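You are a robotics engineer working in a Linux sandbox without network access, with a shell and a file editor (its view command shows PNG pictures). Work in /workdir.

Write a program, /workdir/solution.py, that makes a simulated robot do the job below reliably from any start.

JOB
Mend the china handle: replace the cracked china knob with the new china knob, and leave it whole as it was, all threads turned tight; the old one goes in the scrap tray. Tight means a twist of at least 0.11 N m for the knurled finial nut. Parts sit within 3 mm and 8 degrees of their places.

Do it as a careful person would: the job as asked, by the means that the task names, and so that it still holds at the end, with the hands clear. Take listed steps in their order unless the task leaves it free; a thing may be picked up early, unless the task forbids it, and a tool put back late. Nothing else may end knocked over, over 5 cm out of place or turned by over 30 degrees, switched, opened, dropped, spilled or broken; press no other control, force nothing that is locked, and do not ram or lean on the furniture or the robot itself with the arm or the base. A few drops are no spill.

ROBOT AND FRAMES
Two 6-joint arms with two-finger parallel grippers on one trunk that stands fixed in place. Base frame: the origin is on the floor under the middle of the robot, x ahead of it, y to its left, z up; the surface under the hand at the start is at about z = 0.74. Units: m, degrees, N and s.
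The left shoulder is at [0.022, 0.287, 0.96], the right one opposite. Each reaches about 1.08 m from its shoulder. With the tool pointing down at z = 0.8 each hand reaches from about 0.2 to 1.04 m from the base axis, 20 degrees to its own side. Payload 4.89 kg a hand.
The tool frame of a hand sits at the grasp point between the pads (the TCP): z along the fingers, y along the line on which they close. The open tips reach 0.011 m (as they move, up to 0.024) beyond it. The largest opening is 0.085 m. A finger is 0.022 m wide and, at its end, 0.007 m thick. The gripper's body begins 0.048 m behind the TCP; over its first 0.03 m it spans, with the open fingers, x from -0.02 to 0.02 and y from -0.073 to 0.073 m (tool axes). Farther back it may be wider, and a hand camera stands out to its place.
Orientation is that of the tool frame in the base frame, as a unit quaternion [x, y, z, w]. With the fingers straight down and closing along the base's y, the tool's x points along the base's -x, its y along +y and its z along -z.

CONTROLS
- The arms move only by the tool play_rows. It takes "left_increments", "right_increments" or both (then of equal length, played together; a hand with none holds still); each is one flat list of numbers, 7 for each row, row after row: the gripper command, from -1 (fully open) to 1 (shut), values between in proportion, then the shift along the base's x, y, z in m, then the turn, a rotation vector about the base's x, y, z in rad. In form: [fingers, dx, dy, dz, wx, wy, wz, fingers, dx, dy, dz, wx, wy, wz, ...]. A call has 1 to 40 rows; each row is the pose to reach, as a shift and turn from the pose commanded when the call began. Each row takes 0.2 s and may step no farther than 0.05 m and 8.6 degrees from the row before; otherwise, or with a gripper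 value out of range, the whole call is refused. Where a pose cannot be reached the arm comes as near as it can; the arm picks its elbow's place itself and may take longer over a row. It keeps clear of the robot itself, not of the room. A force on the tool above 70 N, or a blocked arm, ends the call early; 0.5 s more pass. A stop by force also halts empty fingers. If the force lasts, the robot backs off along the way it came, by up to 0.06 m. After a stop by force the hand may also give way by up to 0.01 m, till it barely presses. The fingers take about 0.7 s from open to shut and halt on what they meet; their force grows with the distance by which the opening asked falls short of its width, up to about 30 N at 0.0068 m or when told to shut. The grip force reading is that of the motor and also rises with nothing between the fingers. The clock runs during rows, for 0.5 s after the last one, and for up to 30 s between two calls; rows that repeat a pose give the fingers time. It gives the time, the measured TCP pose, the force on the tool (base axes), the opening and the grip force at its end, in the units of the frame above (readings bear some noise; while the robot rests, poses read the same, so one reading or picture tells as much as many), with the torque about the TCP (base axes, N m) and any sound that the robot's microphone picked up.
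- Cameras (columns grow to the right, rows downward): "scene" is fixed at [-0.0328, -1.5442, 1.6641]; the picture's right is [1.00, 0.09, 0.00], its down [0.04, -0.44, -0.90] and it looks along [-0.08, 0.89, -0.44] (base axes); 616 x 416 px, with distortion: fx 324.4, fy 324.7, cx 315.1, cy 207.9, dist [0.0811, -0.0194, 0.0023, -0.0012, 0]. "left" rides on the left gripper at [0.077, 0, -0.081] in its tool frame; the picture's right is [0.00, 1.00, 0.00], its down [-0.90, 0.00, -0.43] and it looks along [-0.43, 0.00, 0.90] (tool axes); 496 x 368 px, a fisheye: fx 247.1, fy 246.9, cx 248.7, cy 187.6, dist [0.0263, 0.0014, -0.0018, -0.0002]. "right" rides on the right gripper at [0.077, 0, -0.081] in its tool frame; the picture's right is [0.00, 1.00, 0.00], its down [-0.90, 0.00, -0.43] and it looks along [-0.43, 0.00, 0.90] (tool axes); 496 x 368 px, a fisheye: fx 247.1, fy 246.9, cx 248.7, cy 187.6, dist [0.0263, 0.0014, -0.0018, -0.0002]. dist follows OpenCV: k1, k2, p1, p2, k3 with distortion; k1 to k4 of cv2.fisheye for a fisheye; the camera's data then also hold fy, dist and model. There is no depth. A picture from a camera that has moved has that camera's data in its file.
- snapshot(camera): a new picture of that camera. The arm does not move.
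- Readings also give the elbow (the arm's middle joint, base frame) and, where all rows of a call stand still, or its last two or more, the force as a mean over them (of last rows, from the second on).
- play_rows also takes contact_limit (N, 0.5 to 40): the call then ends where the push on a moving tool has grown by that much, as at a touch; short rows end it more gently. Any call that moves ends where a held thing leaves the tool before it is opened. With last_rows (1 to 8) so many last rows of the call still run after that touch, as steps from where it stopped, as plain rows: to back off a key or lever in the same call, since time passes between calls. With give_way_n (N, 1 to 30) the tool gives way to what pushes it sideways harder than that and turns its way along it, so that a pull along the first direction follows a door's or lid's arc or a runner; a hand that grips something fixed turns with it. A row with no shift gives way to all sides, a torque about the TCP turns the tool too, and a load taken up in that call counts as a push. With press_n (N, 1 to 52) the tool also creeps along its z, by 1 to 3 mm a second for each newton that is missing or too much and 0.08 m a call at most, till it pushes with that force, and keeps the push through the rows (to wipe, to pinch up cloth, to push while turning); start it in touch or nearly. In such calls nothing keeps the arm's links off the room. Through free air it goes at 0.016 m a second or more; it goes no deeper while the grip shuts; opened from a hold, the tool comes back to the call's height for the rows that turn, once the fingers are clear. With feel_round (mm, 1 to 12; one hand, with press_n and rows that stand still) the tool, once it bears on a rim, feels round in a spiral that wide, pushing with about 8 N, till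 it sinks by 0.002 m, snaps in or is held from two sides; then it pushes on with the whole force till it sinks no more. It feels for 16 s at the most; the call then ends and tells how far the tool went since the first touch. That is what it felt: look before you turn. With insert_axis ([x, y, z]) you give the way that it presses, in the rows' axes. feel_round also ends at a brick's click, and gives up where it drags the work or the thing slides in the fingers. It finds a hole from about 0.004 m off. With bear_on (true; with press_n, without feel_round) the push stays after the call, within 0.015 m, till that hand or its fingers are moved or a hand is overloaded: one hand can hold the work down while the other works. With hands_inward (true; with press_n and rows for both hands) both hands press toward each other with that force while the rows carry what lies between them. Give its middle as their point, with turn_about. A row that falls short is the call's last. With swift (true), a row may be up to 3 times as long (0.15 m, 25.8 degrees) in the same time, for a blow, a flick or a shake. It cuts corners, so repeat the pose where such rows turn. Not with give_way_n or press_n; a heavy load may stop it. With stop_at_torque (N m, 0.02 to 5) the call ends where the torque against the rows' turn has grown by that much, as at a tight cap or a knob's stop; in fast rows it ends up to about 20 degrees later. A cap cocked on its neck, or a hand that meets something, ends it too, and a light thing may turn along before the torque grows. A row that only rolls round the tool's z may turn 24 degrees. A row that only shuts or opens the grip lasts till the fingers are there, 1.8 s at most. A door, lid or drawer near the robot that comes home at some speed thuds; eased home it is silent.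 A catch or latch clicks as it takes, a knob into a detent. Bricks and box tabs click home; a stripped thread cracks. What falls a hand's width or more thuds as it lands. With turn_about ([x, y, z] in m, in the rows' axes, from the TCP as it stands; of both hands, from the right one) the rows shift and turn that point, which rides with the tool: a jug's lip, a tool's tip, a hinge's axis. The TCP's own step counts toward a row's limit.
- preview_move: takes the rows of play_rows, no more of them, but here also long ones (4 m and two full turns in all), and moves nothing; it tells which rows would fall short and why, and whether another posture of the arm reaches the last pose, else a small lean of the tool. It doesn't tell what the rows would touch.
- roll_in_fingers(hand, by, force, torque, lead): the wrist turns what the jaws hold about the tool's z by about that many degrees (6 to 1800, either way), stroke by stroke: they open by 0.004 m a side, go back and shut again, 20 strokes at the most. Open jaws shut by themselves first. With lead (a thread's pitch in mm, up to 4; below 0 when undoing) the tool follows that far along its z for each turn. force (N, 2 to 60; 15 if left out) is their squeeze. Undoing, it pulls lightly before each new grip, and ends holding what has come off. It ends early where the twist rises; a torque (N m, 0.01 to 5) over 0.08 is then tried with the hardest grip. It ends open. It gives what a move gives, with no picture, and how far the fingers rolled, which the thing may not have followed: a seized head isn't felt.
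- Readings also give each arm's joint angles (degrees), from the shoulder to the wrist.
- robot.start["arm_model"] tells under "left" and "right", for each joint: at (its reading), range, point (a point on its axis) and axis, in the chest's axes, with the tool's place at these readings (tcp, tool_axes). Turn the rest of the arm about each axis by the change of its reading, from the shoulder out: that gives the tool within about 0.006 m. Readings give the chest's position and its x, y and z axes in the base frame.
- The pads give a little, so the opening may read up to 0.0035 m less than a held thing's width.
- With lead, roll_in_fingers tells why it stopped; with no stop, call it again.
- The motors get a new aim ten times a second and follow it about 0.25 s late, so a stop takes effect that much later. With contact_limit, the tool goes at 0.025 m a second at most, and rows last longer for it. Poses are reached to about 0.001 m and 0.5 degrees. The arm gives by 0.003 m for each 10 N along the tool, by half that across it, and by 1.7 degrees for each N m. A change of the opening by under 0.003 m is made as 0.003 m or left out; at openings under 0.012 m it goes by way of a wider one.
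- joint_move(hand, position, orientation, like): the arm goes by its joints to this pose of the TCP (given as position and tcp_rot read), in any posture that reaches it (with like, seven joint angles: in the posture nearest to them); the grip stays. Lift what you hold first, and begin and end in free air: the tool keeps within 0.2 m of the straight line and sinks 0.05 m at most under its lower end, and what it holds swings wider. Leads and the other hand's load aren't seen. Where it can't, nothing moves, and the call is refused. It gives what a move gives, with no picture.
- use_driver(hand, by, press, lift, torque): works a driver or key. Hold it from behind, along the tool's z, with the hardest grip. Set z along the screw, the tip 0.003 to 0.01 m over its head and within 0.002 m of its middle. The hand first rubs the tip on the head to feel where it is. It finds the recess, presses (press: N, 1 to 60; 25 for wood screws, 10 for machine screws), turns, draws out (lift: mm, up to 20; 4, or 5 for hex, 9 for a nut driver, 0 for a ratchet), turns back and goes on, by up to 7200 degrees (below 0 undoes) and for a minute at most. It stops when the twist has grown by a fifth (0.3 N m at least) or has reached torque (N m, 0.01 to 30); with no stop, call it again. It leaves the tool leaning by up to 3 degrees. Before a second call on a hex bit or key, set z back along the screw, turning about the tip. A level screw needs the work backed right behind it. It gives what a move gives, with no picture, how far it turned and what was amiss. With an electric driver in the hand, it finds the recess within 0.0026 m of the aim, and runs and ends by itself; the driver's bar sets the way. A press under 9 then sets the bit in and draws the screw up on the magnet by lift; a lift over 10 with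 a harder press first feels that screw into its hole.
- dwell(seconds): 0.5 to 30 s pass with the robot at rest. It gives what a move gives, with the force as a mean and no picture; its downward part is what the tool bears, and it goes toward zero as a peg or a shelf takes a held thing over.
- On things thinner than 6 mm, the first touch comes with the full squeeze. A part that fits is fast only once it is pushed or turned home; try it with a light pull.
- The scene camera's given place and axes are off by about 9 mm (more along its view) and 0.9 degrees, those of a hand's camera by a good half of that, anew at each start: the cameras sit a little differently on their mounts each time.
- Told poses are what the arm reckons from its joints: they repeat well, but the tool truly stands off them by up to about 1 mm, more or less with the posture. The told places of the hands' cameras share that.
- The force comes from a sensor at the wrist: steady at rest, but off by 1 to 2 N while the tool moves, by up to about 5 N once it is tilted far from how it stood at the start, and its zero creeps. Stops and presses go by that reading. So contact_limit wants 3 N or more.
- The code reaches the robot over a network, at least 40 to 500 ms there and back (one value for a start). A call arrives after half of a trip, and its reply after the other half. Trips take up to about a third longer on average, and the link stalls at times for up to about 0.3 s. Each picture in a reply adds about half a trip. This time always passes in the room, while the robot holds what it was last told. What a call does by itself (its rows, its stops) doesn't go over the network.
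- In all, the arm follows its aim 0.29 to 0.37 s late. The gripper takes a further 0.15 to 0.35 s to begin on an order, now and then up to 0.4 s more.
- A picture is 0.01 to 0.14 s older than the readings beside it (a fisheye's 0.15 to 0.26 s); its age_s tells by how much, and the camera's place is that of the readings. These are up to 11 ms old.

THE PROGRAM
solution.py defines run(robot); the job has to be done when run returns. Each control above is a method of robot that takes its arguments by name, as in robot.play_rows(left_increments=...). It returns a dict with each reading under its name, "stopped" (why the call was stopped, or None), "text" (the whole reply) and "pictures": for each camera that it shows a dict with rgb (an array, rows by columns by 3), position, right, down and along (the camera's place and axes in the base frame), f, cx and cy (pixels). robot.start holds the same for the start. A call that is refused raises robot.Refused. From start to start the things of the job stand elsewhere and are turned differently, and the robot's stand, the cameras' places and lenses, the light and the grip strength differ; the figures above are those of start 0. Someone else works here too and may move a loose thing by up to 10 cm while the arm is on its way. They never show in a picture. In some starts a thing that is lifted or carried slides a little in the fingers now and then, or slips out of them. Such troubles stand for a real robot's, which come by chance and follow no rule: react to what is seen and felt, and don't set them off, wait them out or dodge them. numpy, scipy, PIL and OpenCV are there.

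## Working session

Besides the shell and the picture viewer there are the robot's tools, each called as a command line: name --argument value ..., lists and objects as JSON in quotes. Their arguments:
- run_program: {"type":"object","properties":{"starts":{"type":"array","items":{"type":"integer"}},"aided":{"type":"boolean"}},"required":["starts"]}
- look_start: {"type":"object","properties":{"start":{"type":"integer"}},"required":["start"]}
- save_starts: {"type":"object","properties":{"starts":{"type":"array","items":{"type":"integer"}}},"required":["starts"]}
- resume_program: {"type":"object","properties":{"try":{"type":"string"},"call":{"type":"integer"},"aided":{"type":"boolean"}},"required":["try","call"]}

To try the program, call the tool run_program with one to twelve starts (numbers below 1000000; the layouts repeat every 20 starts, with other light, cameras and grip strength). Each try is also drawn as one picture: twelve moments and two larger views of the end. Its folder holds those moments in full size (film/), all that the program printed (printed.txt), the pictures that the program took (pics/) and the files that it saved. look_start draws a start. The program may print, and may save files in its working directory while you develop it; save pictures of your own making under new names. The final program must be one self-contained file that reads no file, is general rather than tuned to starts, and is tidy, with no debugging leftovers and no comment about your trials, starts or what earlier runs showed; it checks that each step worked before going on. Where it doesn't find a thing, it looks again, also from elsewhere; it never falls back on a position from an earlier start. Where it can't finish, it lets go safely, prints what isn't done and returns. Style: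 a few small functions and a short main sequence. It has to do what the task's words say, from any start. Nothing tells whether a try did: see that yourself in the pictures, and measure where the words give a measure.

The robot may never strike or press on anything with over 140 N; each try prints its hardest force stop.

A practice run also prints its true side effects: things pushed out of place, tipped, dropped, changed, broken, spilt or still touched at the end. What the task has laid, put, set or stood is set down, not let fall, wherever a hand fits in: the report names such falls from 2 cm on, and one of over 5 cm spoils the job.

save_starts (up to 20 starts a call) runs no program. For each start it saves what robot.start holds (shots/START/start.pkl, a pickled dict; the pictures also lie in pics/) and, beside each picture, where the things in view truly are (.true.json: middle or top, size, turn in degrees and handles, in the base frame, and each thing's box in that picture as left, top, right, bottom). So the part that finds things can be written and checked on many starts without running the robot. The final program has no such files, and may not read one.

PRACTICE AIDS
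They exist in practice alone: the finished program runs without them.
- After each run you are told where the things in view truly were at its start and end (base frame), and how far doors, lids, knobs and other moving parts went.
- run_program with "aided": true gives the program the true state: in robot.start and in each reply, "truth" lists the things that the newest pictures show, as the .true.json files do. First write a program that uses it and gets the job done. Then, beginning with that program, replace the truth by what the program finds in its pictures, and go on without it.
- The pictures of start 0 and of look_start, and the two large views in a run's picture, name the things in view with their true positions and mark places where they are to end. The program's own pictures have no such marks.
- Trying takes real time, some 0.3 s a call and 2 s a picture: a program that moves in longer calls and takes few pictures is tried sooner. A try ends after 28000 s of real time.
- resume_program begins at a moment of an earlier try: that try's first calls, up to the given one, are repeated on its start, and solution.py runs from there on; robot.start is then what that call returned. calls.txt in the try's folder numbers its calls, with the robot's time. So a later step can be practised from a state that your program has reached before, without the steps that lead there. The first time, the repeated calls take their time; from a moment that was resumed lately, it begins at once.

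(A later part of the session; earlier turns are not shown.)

```bash
cd /workdir && wc -l src/*.py && cat src/a_head.py src/b_vis.py
```

```text
  118 src/a_head.py
  228 src/b_vis.py
  127 src/c_bench.py
  242 src/d_hand.py
  441 src/e_job.py
 1156 total
"""Mend the china handle: swap the cracked knob for the new one and do the nut up tight.

The nearer hand does the work. Its camera finds each part by fitting the part's known outline to
pictures from two sides; heights, the stud and the twist are felt. Lengths are in metres.
"""
from dataclasses import dataclass
from functools import lru_cache
from itertools import product

import cv2
import numpy as np
from scipy.spatial.transform import Rotation

UP = np.array([0.0, 0.0, 1.0])
TABLE = 0.74                    # about the height of the bench top
BOARD_HEIGHT = 0.009            # these three above the bench top
BATTEN_HEIGHT = 0.039
FRONT_HEIGHT = 0.114
FRONT_HALF = (0.116, 0.045)     # half the length and width of the drawer's front
BOARD_HALF = (0.28, 0.115)
TRAY_HALF = (0.05, 0.0425)
TRAY_HEIGHT, TRAY_DEPTH = 0.022, 0.018
KNOB_SPAN = 0.055               # each knob from the front's middle
STUD_HEIGHT = 0.046             # the stud's end above the front
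STUD_LEAD = 0.002               # how far the nut sinks onto the stud before the thread takes
FIRST_LIFT = 0.012
PITCH_MM = 1.0
TIGHT = 0.11                    # N m
SEEN = 0.45                     # the share of a part's outline that must show in the pictures
PLAIN, FAINT = 0.2, 0.05        # how strongly a spot must stand out to be worth a closer look
WORN = 0.09                     # a knob that looks more worn than this is the cracked one


class Trouble(Exception):
    """A step did not work and may be tried again."""


def unit(v):
    return v / (np.linalg.norm(v, axis=-1, keepdims=True) + 1e-12)


def apart(a, b):
    """The distance in plan."""
    return np.linalg.norm((a - b)[..., :2], axis=-1)


def tilt_of(axis):
    return np.degrees(np.arccos(np.clip(axis[2], -1, 1)))


def heading(degrees):
    return np.array([np.cos(np.radians(degrees)), np.sin(np.radians(degrees)), 0.0])


def at_height(point, height):
    return np.array([point[0], point[1], height])


# ---------------------------------------------------------------- the parts

def rings(*profile, step=10):
    """Points on circles about z, given as (radius, height) in mm."""
    return np.array([r * heading(a) + h * UP for r, h in profile for a in range(0, 360, step)]) / 1000


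@dataclass(eq=False)
class Part:
    """A body of revolution about z, with its origin at the middle of the place to grip."""
    name: str
    stuff: str          # "china" or "brass"
    colour: str         # the channel in which it stands out
    pieces: list        # convex pieces of its shape
    width: float
    foot: float         # from the origin down to its underside
    seat: float         # its underside above the drawer's front, once fitted
    bite: float = 0.0   # how far the fingertips pass the origin
    rights: float = 0.0  # let go within this tilt, it comes to stand upright
    marks: tuple = ()   # (ring, the same ring shifted off the mark, surface normal, colour channel)


def china_knob(name, colour, band):
    head = rings((9.5, -10.8), (14.5, -8.6), (18.3, -5.6), (19.5, -2.0), (19.8, 0.6), (19.2, 3.8),
                 (17.0, 7.0), (12.5, 9.0), (6.0, 9.6))
    neck = rings((9.3, -17.5), (8.6, -10.3))
    marks = ((rings((19.5, 0.8)), rings((19.5, 1.8)), (1, 0.1), band),
             (rings((19.4, -1.6)), rings((19.4, -2.6)), (1, -0.2), band),
             (rings((2.8, 9.5)), rings((3.8, 9.5)), (0, 1), "dark"),
             (rings((2.8, -17.5)), rings((3.8, -17.5)), (0, -1), "dark"))
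    return Part(name, "china", colour, [head, neck], 0.039, 0.0175, 0.003, 0.0065, 10, marks)


NEW_KNOB = china_knob("new knob", "white", "blue")
OLD_KNOB = china_knob("cracked knob", "cream", "dark")
COLLAR = Part("collar", "brass", "brass", [rings((10.7, -3.8), (10.7, 3.8))], 0.023, 0.004, 0.030, 0.0028, 40)
NUT = Part("nut", "brass", "brass", [rings((7.9, -6.8), (7.8, 4), (6.5, 7.3), (4.7, 9.5), (2, 10.8))],
           0.017, 0.007, 0.038, 0.0052, 20)
ROSE = Part("rose and stud", "brass", "brass", [rings((19.6, 0), (19.6, 1), (9, 3)), rings((2, 31), (2, 46))],
            0.04, 0, 0)


@dataclass
class Pose:
    middle: np.ndarray
    axis: np.ndarray
    score: float = 0.0      # how well the pictures bore it out; 0 for a mere guess

    def place(self, points):
        side = unit(np.cross(UP, self.axis) * 1e6 + [1e-3, 0, 0])
        return Rotation.from_rotvec(side * np.radians(tilt_of(self.axis))).apply(points) + self.middle


def seated(part, stud):
    return Pose(stud + (part.seat + part.foot) * UP, UP, 1.0)


def handle(stud, parts):
    """A stud with these parts on it, as (part, pose) from the bottom up."""
    return [(part, seated(part, stud)) for part in (ROSE, *parts)]

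# ---------------------------------------------------------------- pictures

def colour_cast(picture):
    """The camera's tint, taken from the grey bench that fills much of the picture."""
    rgb = picture["rgb"].reshape(-1, 3).astype(np.float32)
    rgb = rgb[(rgb.min(1) > 50) & (rgb.max(1) < 235)]
    tint = rgb / rgb.mean(1, keepdims=True)
    return np.median(tint[np.ptp(tint, axis=1) < 0.25], axis=0)


class View:
    """A hand camera's picture, split into channels in which each material stands out."""

    def __init__(self, picture, cast, fingers=()):
        self.picture = picture
        self.fingers = fingers
        self.axes = np.column_stack([picture["right"], picture["down"], picture["along"]])
        self.remount(np.zeros(6))
        untinted = np.minimum(picture["rgb"] / cast, 255 / cast.max()).astype(np.float32)
        self.rgb = cv2.GaussianBlur(untinted, (0, 0), 0.7)
        r, g, b = cv2.split(self.rgb)
        total = r + g + b + 40
        white = 0.16 * np.sqrt(b + 0.7 * np.maximum(b - r, 0) + 25)
        off_cream = np.hypot((g - b) / total - 0.053, (r - g) / total - 0.02)
        self.channel = {"white": white,
                        "cream": white + 0.35 * np.exp(-(off_cream / 0.03) ** 2),
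                        "brass": 2.5 * (np.minimum(r, 1.3 * g) - b) / total,
                        "blue": 4 * np.maximum(b - r, 0) / total,
                        "dark": -np.log(total),
                        "cracks": cv2.morphologyEx(np.log(total), cv2.MORPH_BLACKHAT, np.ones((5, 5), np.uint8)),
                        "green": (g - np.maximum(r, b)) / total,
                        "red": (r - 1.7 * np.maximum(g, b)) / total}

    def remount(self, mount):
        """Apply the camera's error on its mount: a shift and a turn in its own axes."""
        self.eye = self.picture["position"] + self.axes @ mount[:3]
        self.frame = self.axes @ Rotation.from_rotvec(mount[3:]).as_matrix()

    def _bent(self, angle):
        return angle * np.polyval([*self.picture["dist"][::-1], 1], angle ** 2)

    def pixels(self, points):
        p, seen = self.picture, (points - self.eye) @ self.frame
        off = np.hypot(seen[..., 0], seen[..., 1]) + 1e-12
        scale = self._bent(np.minimum(np.arctan2(off, seen[..., 2]), 1.6)) / off
        return seen[..., :2] * scale[..., None] * [p["f"], p["fy"]] + [p["cx"], p["cy"]]

    def on_level(self, pixels, height):
        """Where the pixels' rays meet a level plane."""
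        p = self.picture
        xy = (pixels - [p["cx"], p["cy"]]) / [p["f"], p["fy"]]
        off = angle = np.linalg.norm(xy, axis=1) + 1e-12
        for _ in range(6):
            angle = angle * off / self._bent(angle)
        rays = np.column_stack([unit(xy) * np.sin(angle)[:, None], np.cos(angle)]) @ self.frame.T
        return self.eye + rays * (height - self.eye[2]) / np.minimum(rays[:, 2:], -0.05)

    def without(self, bodies, colour):
        """A colour's channel with these bodies blanked out."""
        channel = self.channel[colour].copy()
        outlines = [hull_of(self.pixels(pose.place(points)))[1].round().astype(np.int32)
                    for part, pose in bodies for points in part.pieces]
        for outline, thickness in product(outlines, (cv2.FILLED, 4)):
            cv2.drawContours(channel, [outline], 0, 0, thickness)
        return channel

    def shows(self, pixels):
        """Which pixels lie within the lens's circle and clear of the fingers."""
        size = np.array(self.rgb.shape[1::-1])
        clear = ((pixels > 4) & (pixels < size - 5)).all(-1)
        clear &= np.linalg.norm(pixels - size / 2, axis=-1) < 0.5 * size[0]
        for corners in self.fingers:
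            clear &= ~within(hull_of(self.pixels(corners))[1], pixels, 1.5)
        return clear


def sample(channel, pixels):
    return cv2.remap(channel, pixels.astype(np.float32), None, cv2.INTER_LINEAR, borderMode=cv2.BORDER_REPLICATE)


def hull_of(pixels):
    order = cv2.convexHull(pixels.astype(np.float32), returnPoints=False)[:, 0]
    return order, pixels[order]


def outward(polygon):
    side = unit(np.roll(polygon, -1, 0) - polygon)
    return np.column_stack([side[:, 1], -side[:, 0]])


def within(polygon, pixels, margin):
    normals = outward(polygon)
    return (pixels @ normals.T - (polygon * normals).sum(1) < margin).all(-1)


# ---------------------------------------------------------------- fitting outlines to pictures

def silhouette(points, order, polygon):
    """Evenly spaced points round a convex piece's outline, with their normals in the picture."""
    ends = np.cumsum(np.linalg.norm(np.roll(polygon, -1, 0) - polygon, axis=1))
    at = np.linspace(0, ends[-1], 48, endpoint=False)
    side = np.searchsorted(ends, at, side="right")
    starts = np.r_[0, ends[:-1]]
    share = ((at - starts[side]) / (ends - starts)[side])[:, None]
    between = points[order[side]] * (1 - share) + points[np.roll(order, -1)[side]] * share
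    return between, outward(polygon)[side]


def edges(view, bodies, others=()):
    """The edges of the bodies that a view should show: (body's index, points, pixels, normals, channel)."""
    pieces = []
    for index, (part, pose) in enumerate([*bodies, *others]):
        for points in part.pieces:
            placed = pose.place(points)
            pieces.append((index, part, points, np.linalg.norm(placed.mean(0) - view.eye),
                           *hull_of(view.pixels(placed))))
    found = []
    for index, part, points, depth, order, polygon in pieces:
        hiders = [p[5] for p in pieces if p[5] is not polygon and (p[3] < depth or p[1].stuff == part.stuff)]
        if index < len(bodies):
            found.append((index, *silhouette(points, order, polygon), part.colour, hiders))
    for index, (part, pose) in enumerate(bodies):
        hiders = [p[5] for p in pieces if p[0] != index and p[3] < np.linalg.norm(pose.middle - view.eye)]
        for ring, beside, (out, up), channel in part.marks:
            placed = pose.place(ring)
            normal = pose.place(out * unit(ring * [1, 1, 0]) + up * UP) - pose.middle
            facing = (unit(normal) * unit(view.eye - placed)).sum(1) > 0.25
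            pixels = view.pixels(placed)
            normals = outward(pixels)
            normals = unit(normals + np.roll(normals, 1, 0))
            normals *= np.sign((normals * (view.pixels(pose.place(beside)) - pixels)).sum(1))[:, None]
            found.append((index, ring[facing], normals[facing], channel, hiders))
    for index, points, normals, channel, hiders in found:
        if len(points):
            pixels = view.pixels(bodies[index][1].place(points))
            clear = view.shows(pixels)
            for polygon in hiders:
                clear &= ~within(polygon, pixels, 1.0)
            if clear.any():
                yield index, points[clear], pixels[clear], normals[clear], channel


def nearest_step(view, channel, pixels, normals, reach):
    """Along each normal, where the channel falls most steeply, and how clearly (0 to 1)."""
    offsets = np.arange(-reach - 1.5, reach + 1.6, 0.5)
    line = sample(view.channel[channel], pixels[:, None] + normals[:, None] * offsets[:, None])
    fall = line[:, :-4] - line[:, 4:]
    offsets = offsets[2:-2]
    best = 1 + np.argmax((fall * np.exp(-0.5 * (offsets / reach) ** 2))[:, 1:-1], axis=1)
    before, peak, after = (fall[np.arange(len(best)), best + i] for i in (-1, 0, 1))
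    between = np.clip(0.5 * (before - after) / np.minimum(before - 2 * peak + after, -1e-6), -1, 1)
    return offsets[best] + 0.5 * between, np.clip((peak - 0.02) / 0.13, 0, 1)


def align(views, model, spread, reaches, others=()):
    """Fit the numbers of model(numbers) -> (bodies, mount or None), expected within spread of zero.

    Returns them with the share of the expected edges that the pictures show.
    """
    def arrange(numbers):
        bodies, mount = model(numbers)
        for view in views if mount is not None else ():
            view.remount(mount)
        return bodies

    def offsets(numbers):
        bodies = arrange(numbers)
        return np.concatenate([((view.pixels(bodies[index][1].place(points)) - pixels) * normals).sum(1)
                               for view, index, points, pixels, normals, _ in seen])

    numbers, score = np.zeros(len(spread)), 0.0
    for reach in reaches:
        bodies = arrange(numbers)
        seen = [(view, *edge) for view in views for edge in edges(view, bodies, others)]
        if sum(len(edge[2]) for edge in seen) < 12 * len(views):
            return numbers, 0.0
        wanted, clearness = np.hstack([nearest_step(view, channel, pixels, normals, reach)
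                                       for view, _, _, pixels, normals, channel in seen])
        slopes = np.column_stack([offsets(numbers + step) for step in np.diag(spread * 1e-3)]) * 1e3
        left = wanted
        for _ in range(4):
            weight = 0.5 * clearness / (1 + (left / (0.3 * reach)) ** 2) ** 2
            step = np.linalg.solve(slopes.T * weight @ slopes + np.eye(len(spread)),
                                   slopes.T * weight @ wanted - numbers / spread)
            left = wanted - slopes @ step
        numbers = numbers + step * spread
        score = np.mean(clearness * np.exp(-0.5 * left ** 2))
    arrange(numbers)
    return numbers, score


def fit_pose(views, part, guess, others=(), shift=(0.008,) * 3, turn=0.4, reaches=(8, 6, 4, 3, 2, 2)):
    """The part's pose near a guess, which may be off by about shift and turn."""
    def pose_at(numbers):
        axis = unit(guess.place(np.r_[numbers[3:], 1.0]) - guess.middle)
        return Pose(guess.middle + numbers[:3], axis)

    near = [body for body in others if apart(body[1].middle, guess.middle) < 0.07]
    numbers, score = align(views, lambda numbers: ([(part, pose_at(numbers))], None),
                           np.array([*shift, turn, turn]), reaches, near)
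    pose = pose_at(numbers)
    pose.score = score
    return pose


def best_pose(views, part, middle, others):
    """The part's pose near a point, whichever way it lies; upright where that fits as well as any."""
    upright = fit_pose(views, part, Pose(middle, UP), others, turn=0.02)
    axes = [np.sin(tilt) * heading(yaw) + np.cos(tilt) * UP
            for tilt in np.radians([50, 90, 130]) for yaw in range(0, 360, 45)]
    tried = [fit_pose(views, part, Pose(middle, axis), others, reaches=(8, 5, 3)) for axis in (UP, -UP, *axes)]
    tried.sort(key=lambda pose: -pose.score)
    lying = max((fit_pose(views, part, pose, others, reaches=(4, 3, 2, 2)) for pose in tried[:4]),
                key=lambda pose: pose.score)
    if part is COLLAR and lying.axis[2] < 0:
        lying.axis = -lying.axis
    return lying if lying.score > upright.score + 0.05 and tilt_of(lying.axis) > 5 else upright


def wear(view, pose):
    """How cracked and yellowed a knob's head looks."""
    head = rings(*((19.8 * np.cos(a), 10 * np.sin(a)) for a in np.r_[-1:-0.5:0.1, 0.5:0.9:0.05]), step=3)
    placed, normals = pose.place(head), unit(pose.place(head * [1, 1, 4]) - pose.middle)
    facing = (normals * unit(view.eye - placed)).sum(1)
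    pixels = view.pixels(placed[facing > 0.55 * facing.max()])[None]
    yellow, cracks = (sample(view.channel[name], pixels) for name in ("brass", "cracks"))
    return np.median(yellow) + np.percentile(cracks, 93)
```

```bash
cd /workdir && cat src/c_bench.py src/d_hand.py
```

```text
# ---------------------------------------------------------------- the bench

@dataclass
class Block:
    """Something that stands on the bench: a rectangle in plan, widened by a radius."""
    top: np.ndarray             # the middle of its top
    half: tuple = (0.0, 0.0)
    yaw: float = 0.0
    radius: float = 0.0

    def at(self, along, across, up=0.0):
        return self.top + along * heading(self.yaw) + across * heading(self.yaw - 90) + up * UP

    def local(self, points):
        return (points - self.top) @ np.column_stack([heading(self.yaw), heading(self.yaw - 90)])

    def aside(self, points):
        outside = np.maximum(np.abs(self.local(points)) - self.half, 0)
        return np.maximum(np.hypot(outside[..., 0], outside[..., 1]) - self.radius, 0)

    def room(self, points):
        """The least gap to the points. Heights are better known than places, so they count fivefold."""
        return np.hypot(self.aside(points), 5 * np.maximum(points[:, 2] - self.top[2], 0)).min()


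def find_patch(view, channel, threshold, height, half):
    """The level rectangle of one colour that is nearest to this size, and how far its size is off."""
    outlines, _ = cv2.findContours((view.channel[channel] > threshold).astype(np.uint8),
                                   cv2.RETR_EXTERNAL, cv2.CHAIN_APPROX_NONE)
    found = [(None, np.inf)]
    for outline in sorted(outlines, key=cv2.contourArea)[-4:]:
        middle, size, yaw = cv2.minAreaRect(view.on_level(outline[:, 0], height)[:, :2].astype(np.float32))
        yaw = (yaw + 90 * (size[0] < size[1])) % 180
        found.append((Block(at_height(middle, height), half, yaw),
                      np.abs(np.array([max(size), min(size)]) / 2 / half - 1).max()))
    return min(found, key=lambda patch: patch[1])


class Bench:
    """What is known of the things on the bench."""

    def __init__(self, front, board):
        self.front, self.board, self.tray = front, board, None
        self.stud, self.other_stud = front.at(-KNOB_SPAN, 0), front.at(KNOB_SPAN, 0)
        self.poses = {}         # where each loose part was last

    @property
    def table(self):
        return self.front.top[2] - FRONT_HEIGHT

    def shift(self, by):
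        """Move the drawer and its board."""
        for point in (self.front.top, self.board.top, self.stud, self.other_stud):
            point += by

    def on_stud(self, point):
        return apart(point, self.stud) < 0.008

    def bodies(self, but=None):
        fixed = handle(self.stud, []) + handle(self.other_stud, [NEW_KNOB, COLLAR, NUT])
        return fixed + [(part, pose) for part, pose in self.poses.items() if part is not but]

    def furniture(self):
        battens = at_height(self.front.top, self.table + BATTEN_HEIGHT)
        blocks = [Block(at_height(battens, self.table), radius=9), self.board, self.front,
                  Block(battens, (0.127, 0.031), self.front.yaw), Block(battens, (0.07, 0.057), self.front.yaw)]
        if self.tray:
            tray, (a, b) = self.tray, TRAY_HALF
            blocks.append(Block(tray.at(0, 0, -TRAY_DEPTH), TRAY_HALF, tray.yaw))
            blocks += [Block(tray.at(x, y), (a * (x == 0), b * (y == 0)), tray.yaw, 0.002)
                       for x, y in ((a, 0), (-a, 0), (0, b), (0, -b))]
        return blocks

    def blocks(self, but=None):
        pieces = [pose.place(points) for part, pose in self.bodies(but) for points in part.pieces]
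        return self.furniture() + [Block(at_height(p.mean(0), p[:, 2].max()), radius=apart(p, p.mean(0)).max())
                                   for p in pieces]

    def floor(self, points, blocks=None):
        """The height of the furniture, or of the given blocks, at the points."""
        return np.max([block.top[2] * (block.aside(points) == 0) for block in blocks or self.furniture()], axis=0)

    def below(self, part, point):
        """Where a part that slips at this point is to be looked for first."""
        if not self.on_stud(point):
            return Pose(at_height(point, self.floor(point) + part.foot), UP)
        if part is NUT:
            return Pose(self.stud + (STUD_HEIGHT - STUD_LEAD + part.foot) * UP, UP)
        return Pose(seated(part, self.stud).middle, UP)

    def settle(self, part, pose):
        """Correct a pose's height so that the part rests on what is just under it."""
        lowest = pose.place(np.vstack(part.pieces))[:, 2].min()
        gap = min((lowest - block.top[2] for block in self.blocks(part) if block.aside(pose.middle) < 0.012), key=abs)
        return Pose(pose.middle - gap * UP, pose.axis, pose.score) if abs(gap) < 0.0035 else pose

    def crowding(self, points, blocks):
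        """A cost that grows as the points near a block, or the leaflet that leans back behind the board."""
        room = np.array([block.room(points) for block in blocks])
        beyond = self.board.local(points)[:, 1] - BOARD_HALF[1] - 0.6 * (points[:, 2] - self.table)
        return 5 * np.exp(-room / 0.006).sum() + 100 * (room.min() < 0.001) + 200 * max(beyond.max() + 0.01, 0)

    def hidden(self, part, middle, eye):
        """The share of a part at this place that other things hide from the eye."""
        rim = middle + rings((500 * part.width, 0), step=45)
        sight = rim + np.linspace(0.004, 0.2, 50)[:, None, None] * unit(eye - rim)
        return (self.floor(sight, self.blocks(part)) > sight[..., 2]).any(0).mean()

    def sightings(self, views, part, others, around, reach, least=FAINT):
        """Spots clear of the other bodies that stand out as the part would, the clearest first."""
        steps = np.arange(-reach, reach, part.width / 6)
        grid = around + np.stack([*np.meshgrid(steps, steps), np.zeros((len(steps),) * 2)], axis=-1)
        grid[..., 2] = self.floor(grid) + 0.4 * part.width
        circle = part.width / 2 * rings((1000, 0), step=40)
        contrast = 0
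        for view in views:
            channel = view.without(others, part.colour)
            inner, outer = (np.sort([sample(channel, view.pixels(grid + size * offset)) for offset in circle], 0)
                            for size in (0.5, 1.5))
            contrast += np.maximum(inner[3] - outer[-3], -0.3) * view.shows(view.pixels(grid)) / len(views)
        contrast = cv2.GaussianBlur(contrast, (0, 0), 0.8)
        peaks = (contrast == cv2.dilate(contrast, np.ones((7, 7)))) & (contrast > least)
        peaks &= self.board.local(grid)[..., 1] < BOARD_HALF[1] + 0.07
        return [spot for spot in grid[peaks][np.argsort(-contrast[peaks])][:20]
                if self.hidden(part, spot, views[0].eye) < 0.7]


# ---------------------------------------------------------------- the hand

WIDE = 0.085
STRETCH = 0.79                  # from the shoulder to the wrist, with the elbow still a little bent
MOST_LEAN = 42
CAMERA = (0.077, 0, -0.081)     # in the tool's frame


def orientation(yaw, lean=0.0):
    """The tool pointing down, its back leaning toward the heading of yaw and its camera on the other side."""
    return Rotation.from_euler("yz", [180 + lean, yaw], degrees=True)


def fingertip(opening):
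    """How far the fingertips pass the TCP."""
    return np.interp(opening, [0, 0.016, 0.03, 0.038, 0.05, 0.06, WIDE],
                     [0.0243, 0.0246, 0.024, 0.0232, 0.0213, 0.0193, 0.0113])


def box(x, y, z):
    return np.array(list(product(*(np.linspace(a, b, 2 + int(abs(b - a) / 0.012)) for a, b in (x, y, z)))))


@lru_cache
def hand_shape(opening):
    """Points that fill the gripper and its camera, in the tool's frame."""
    inner, tip = opening / 2, fingertip(opening)
    finger = np.vstack([box((-0.011, 0.011), (inner, inner + 0.0075), (tip - 0.008, tip)),
                        box((-0.011, 0.011), (inner, inner + 0.013), (-0.005, tip - 0.014)),
                        box((-0.015, 0.015), (inner, inner + 0.02), (-0.016, -0.008)),
                        box((-0.02, 0.02), (inner, inner + 0.028), (-0.04, -0.02)),
                        box((-0.021, 0.021), (0.006, min(0.056 + inner / 2, 0.073)), (-0.09, -0.047))])
    return np.vstack([finger, finger * [1, -1, 1], rings(*((38, z) for z in range(-190, -90, 12)))[::2],
                      box((-0.058, -0.033), (-0.019, 0.019), (-0.125, -0.078)),
                      box((0.064, 0.097), (-0.015, 0.015), (-0.12, -0.08))])


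class Arm:
    """The shape and reach of one arm."""

    def __init__(self, side):
        self.side, self.outward = side, 1 if side == "left" else -1
        self.base = np.array([0.06, 0.42 * self.outward, 0.96])

    def bearing(self, point):
        x, y, _ = point - self.base
        return np.degrees(np.arctan2(y, x) + self.outward * np.arcsin(0.133 / max(np.hypot(x, y), 0.2)))

    def yaws_at(self, point, step):
        """The yaws that the wrist's range allows over a point."""
        return [yaw for yaw in range(-240, 241, step) if abs(yaw - self.bearing(point)) < 160]

    def wrist(self, position, rotation):
        """The middles of the wrist's links, from the hand to the forearm's end."""
        along = rotation.apply(UP)
        first = position - 0.242 * along
        left = heading(self.bearing(first) + 90)
        second = first + 0.1 * unit(np.cross(left, along))
        return [first] + [second + offset * self.outward * left for offset in (0, 0.06, 0.133)]

    def points(self, position, rotation, opening):
        ball = rings((55, 0), (45, -32), (22, -50))[::3]
        return np.vstack([rotation.apply(hand_shape(round(opening, 3))) + position,
                          *(ball + link for link in self.wrist(position, rotation))])

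    def within_reach(self, position, rotation):
        """The position, drawn in toward the shoulder as far as is needed."""
        while np.linalg.norm(self.wrist(position, rotation)[-1] - self.base) > STRETCH:
            position = position + 0.005 * unit((self.base - position) * [1, 1, 0])
        return position


class Hand(Arm):
    """Moves one arm. Every move is reckoned from the latest reading."""

    def __init__(self, robot, side):
        super().__init__(side)
        self.robot, self.reply = robot, robot.start
        self.asked = WIDE
        self.cast, self.mount = None, np.zeros(6)

    def reading(self, name):
        return np.array(self.reply[f"{self.side}_{name}"])

    @property
    def position(self):
        return self.reading("position")

    @property
    def rotation(self):
        return Rotation.from_quat(self.reading("tcp_rot"))

    @property
    def yaw(self):
        joints = self.reading("joint angles")
        side = self.rotation.apply([0, 1, 0])
        rough = self.outward * (joints[-1] - joints[0])
        return rough + (np.degrees(np.arctan2(-side[0], side[1])) - rough + 180) % 360 - 180

    @property
    def holds(self):
        return self.asked == 0 and self.reading("opening") > 0.005

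    def play(self, shift=(0, 0, 0), turn=(0, 0, 0), step=0.04, rest=2, **options):
        """Shift and turn evenly. Tells whether a touch ended the move."""
        count = int(max(np.linalg.norm(shift) / step, np.linalg.norm(turn) / 0.14)) + 1
        rows = [[1 - 2 * self.asked / WIDE, *np.r_[shift, turn] * min(row / count, 1)]
                for row in range(1, count + rest + 1)]
        self.reply = self.robot.play_rows(**{f"{self.side}_increments": np.ravel(rows).tolist()}, **options)
        stopped = self.reply["stopped"]
        if stopped and "as much as was asked" not in stopped:
            raise Trouble(stopped)
        return bool(stopped)

    def move(self, position, rotation=None):
        turn = (0, 0, 0) if rotation is None else (rotation * self.rotation.inv()).as_rotvec()
        self.play(position - self.position, turn)
        if np.linalg.norm(position - self.position) > 0.006:
            raise Trouble("the hand did not get to its place")

    def travel(self, position, yaw, lean, safe):
        """Go up to a safe height, over to the place and straight down to it."""
        over = at_height(position, max(position[2], safe))
        if self.position[2] < safe - 0.002:
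            self.move(at_height(self.position, safe))
        while abs(yaw - self.yaw) > 130:
            halfway = (self.position + over) / 2
            self.move(halfway, orientation(self.yaw + 100 * np.sign(yaw - self.yaw)))
        self.move(over, orientation(yaw, lean))
        if position[2] < over[2] - 0.001:
            if self.feel(position[2], step=0.005, limit=7):
                raise Trouble("the hand met something on its way down")
            self.move(position, orientation(yaw, lean))

    def stand_aside(self):
        self.travel(np.array([0.4, 0.6 * self.outward, 1.15]), 0, 0, self.position[2])

    def feel(self, height, step=0.001, limit=4):
        """Go slowly up or down to a height. Tells whether something was touched on the way."""
        start = self.position[2]
        for goal in np.linspace(start, height, 2 + int(abs(height - start) / (36 * step)))[1:]:
            if self.play((goal - self.position[2]) * UP, step=step, contact_limit=limit):
                return True
        return False

    def open(self, opening):
        """Set the fingers to an opening; at zero they grip with all their force."""
        if opening != self.asked:
            self.asked = opening
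            self.play(rest=3)

    def roll(self, degrees, **options):
        """Roll the nut along its thread, clockwise if degrees is above zero. Tells why it stopped."""
        self.reply = self.robot.roll_in_fingers(hand=self.side, by=degrees, lead=np.sign(degrees) * PITCH_MM, **options)
        stopped = self.reply["stopped"] or ""
        self.asked = 0 if "still held" in stopped else float(self.reading("opening"))
        return stopped

    def twist(self, degrees=0):
        """Turn about the vertical and read the torque about it."""
        self.play(turn=np.radians(degrees) * UP, rest=0)
        return self.reading("moment")[2]

    def can_reach(self, position, yaw, lean):
        over = at_height(position, max(position[2], self.position[2]))
        poses = [(over, orientation(between)) for between in np.linspace(self.yaw, yaw, 4)[1:]]
        rows = [[1 - 2 * self.asked / WIDE, *(place - self.position), *(rotation * self.rotation.inv()).as_rotvec()]
                for place, rotation in (*poses, (over, orientation(yaw, lean)), (position, orientation(yaw, lean)))]
        preview = self.robot.preview_move(**{f"{self.side}_increments": np.ravel(rows).tolist()})
        return "fall short" not in preview["text"]

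    def look(self):
        picture = self.robot.snapshot(camera=self.side)["pictures"][self.side]
        if self.cast is None:
            self.cast = colour_cast(picture)
        inner, tip = self.reading("opening") / 2, fingertip(self.reading("opening"))
        fingers = [self.rotation.apply(box((-0.011, 0.011), (side * inner, side * (inner + 0.014)), (tip - 0.05, tip)))
                   + self.position for side in (1, -1)]
        view = View(picture, self.cast, fingers)
        view.remount(self.mount)
        return view


# ---------------------------------------------------------------- choosing how to grip and set down

@dataclass
class Grip:
    position: np.ndarray    # of the TCP
    yaw: float
    lean: float
    opening: float          # of the fingers on their way to the part or from it
    cost: float
    held: Pose = None       # the part, in the tool's frame

    @property
    def straight(self):
        return self.lean == 0 and tilt_of(-self.held.axis) < 5


def grips_on(arm, bench, part, pose):
    """Ways to grip a part with their costs. A tilted part is best taken so that it can be set down upright."""
    blocks, points = bench.blocks(part), pose.place(np.vstack(part.pieces))
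    tilted = tilt_of(pose.axis) > 5
    # On the stud the fingertips keep well off the part below, or they would lift that too.
    depth = pose.middle[2] - points[:, 2].min() - (0.0024 if bench.on_stud(pose.middle) else 0.001)
    for yaw in arm.yaws_at(pose.middle, 5 if tilted else 15):
        closing = heading(yaw + 90)
        askew = abs(pose.axis @ closing)
        if askew > 0.3 and yaw % 30:
            continue
        span = (points - pose.middle) @ closing
        width = part.width if askew <= 0.3 else np.ptp(span)
        tilt = np.degrees(np.arctan2(pose.axis @ heading(yaw), pose.axis[2]))
        for lean, play in product((0, -15, 15, -25, 25, -33, 33, -MOST_LEAN, MOST_LEAN), (0.014, 0.007)):
            rotation, angle = orientation(yaw, lean), np.radians(abs(lean))
            bite = min(part.bite, (depth - 0.011 * np.sin(angle)) / np.cos(angle))
            if bite < 0.001:
                continue
            middle = pose.middle + closing * (span.max() + span.min()) / 2
            position = middle - rotation.apply(UP) * (fingertip(width) - bite)
            held = Pose(rotation.inv().apply(pose.middle - position), rotation.inv().apply(pose.axis))
            cost = (bench.crowding(arm.points(position, rotation, width + play), blocks)
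                    + min((askew / 0.15) ** 2, 12) + 2 * (1 - bite / part.bite) + (play < 0.01)
                    + min(max(abs(tilt - lean) - MOST_LEAN, 0) / part.rights, 3 + abs(tilt - lean) / 10)
                    + abs(lean) / 60 + 3 * (lean != 0 and not tilted) + abs(yaw) / 600)
            yield Grip(position, yaw, lean, width + play, cost, held)


def releases(arm, bench, part, held, spots):
    """Ways to set a held part down on one of the spots, as upright as may be, with their costs."""
    blocks = bench.blocks(part)
    upright = np.clip(round(np.degrees(np.arctan2(held.axis[0], -held.axis[2]))), -MOST_LEAN, MOST_LEAN)
    for spot, lean in product(spots, {upright, upright * 3 // 4, 0}):
        for yaw in arm.yaws_at(spot, 30):
            rotation = orientation(yaw, lean)
            points = rotation.apply(held.place(np.vstack(part.pieces)))
            position = at_height(spot - rotation.apply(held.middle), bench.floor(spot) - points[:, 2].min())
            room = np.vstack([arm.points(position, rotation, part.width + 0.012), points + position]) + 0.008 * UP
            cost = bench.crowding(room, blocks) + abs(upright - lean) / 5 + abs(yaw) / 600
            yield Grip(position, yaw, lean, part.width + 0.012, cost, held)
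```

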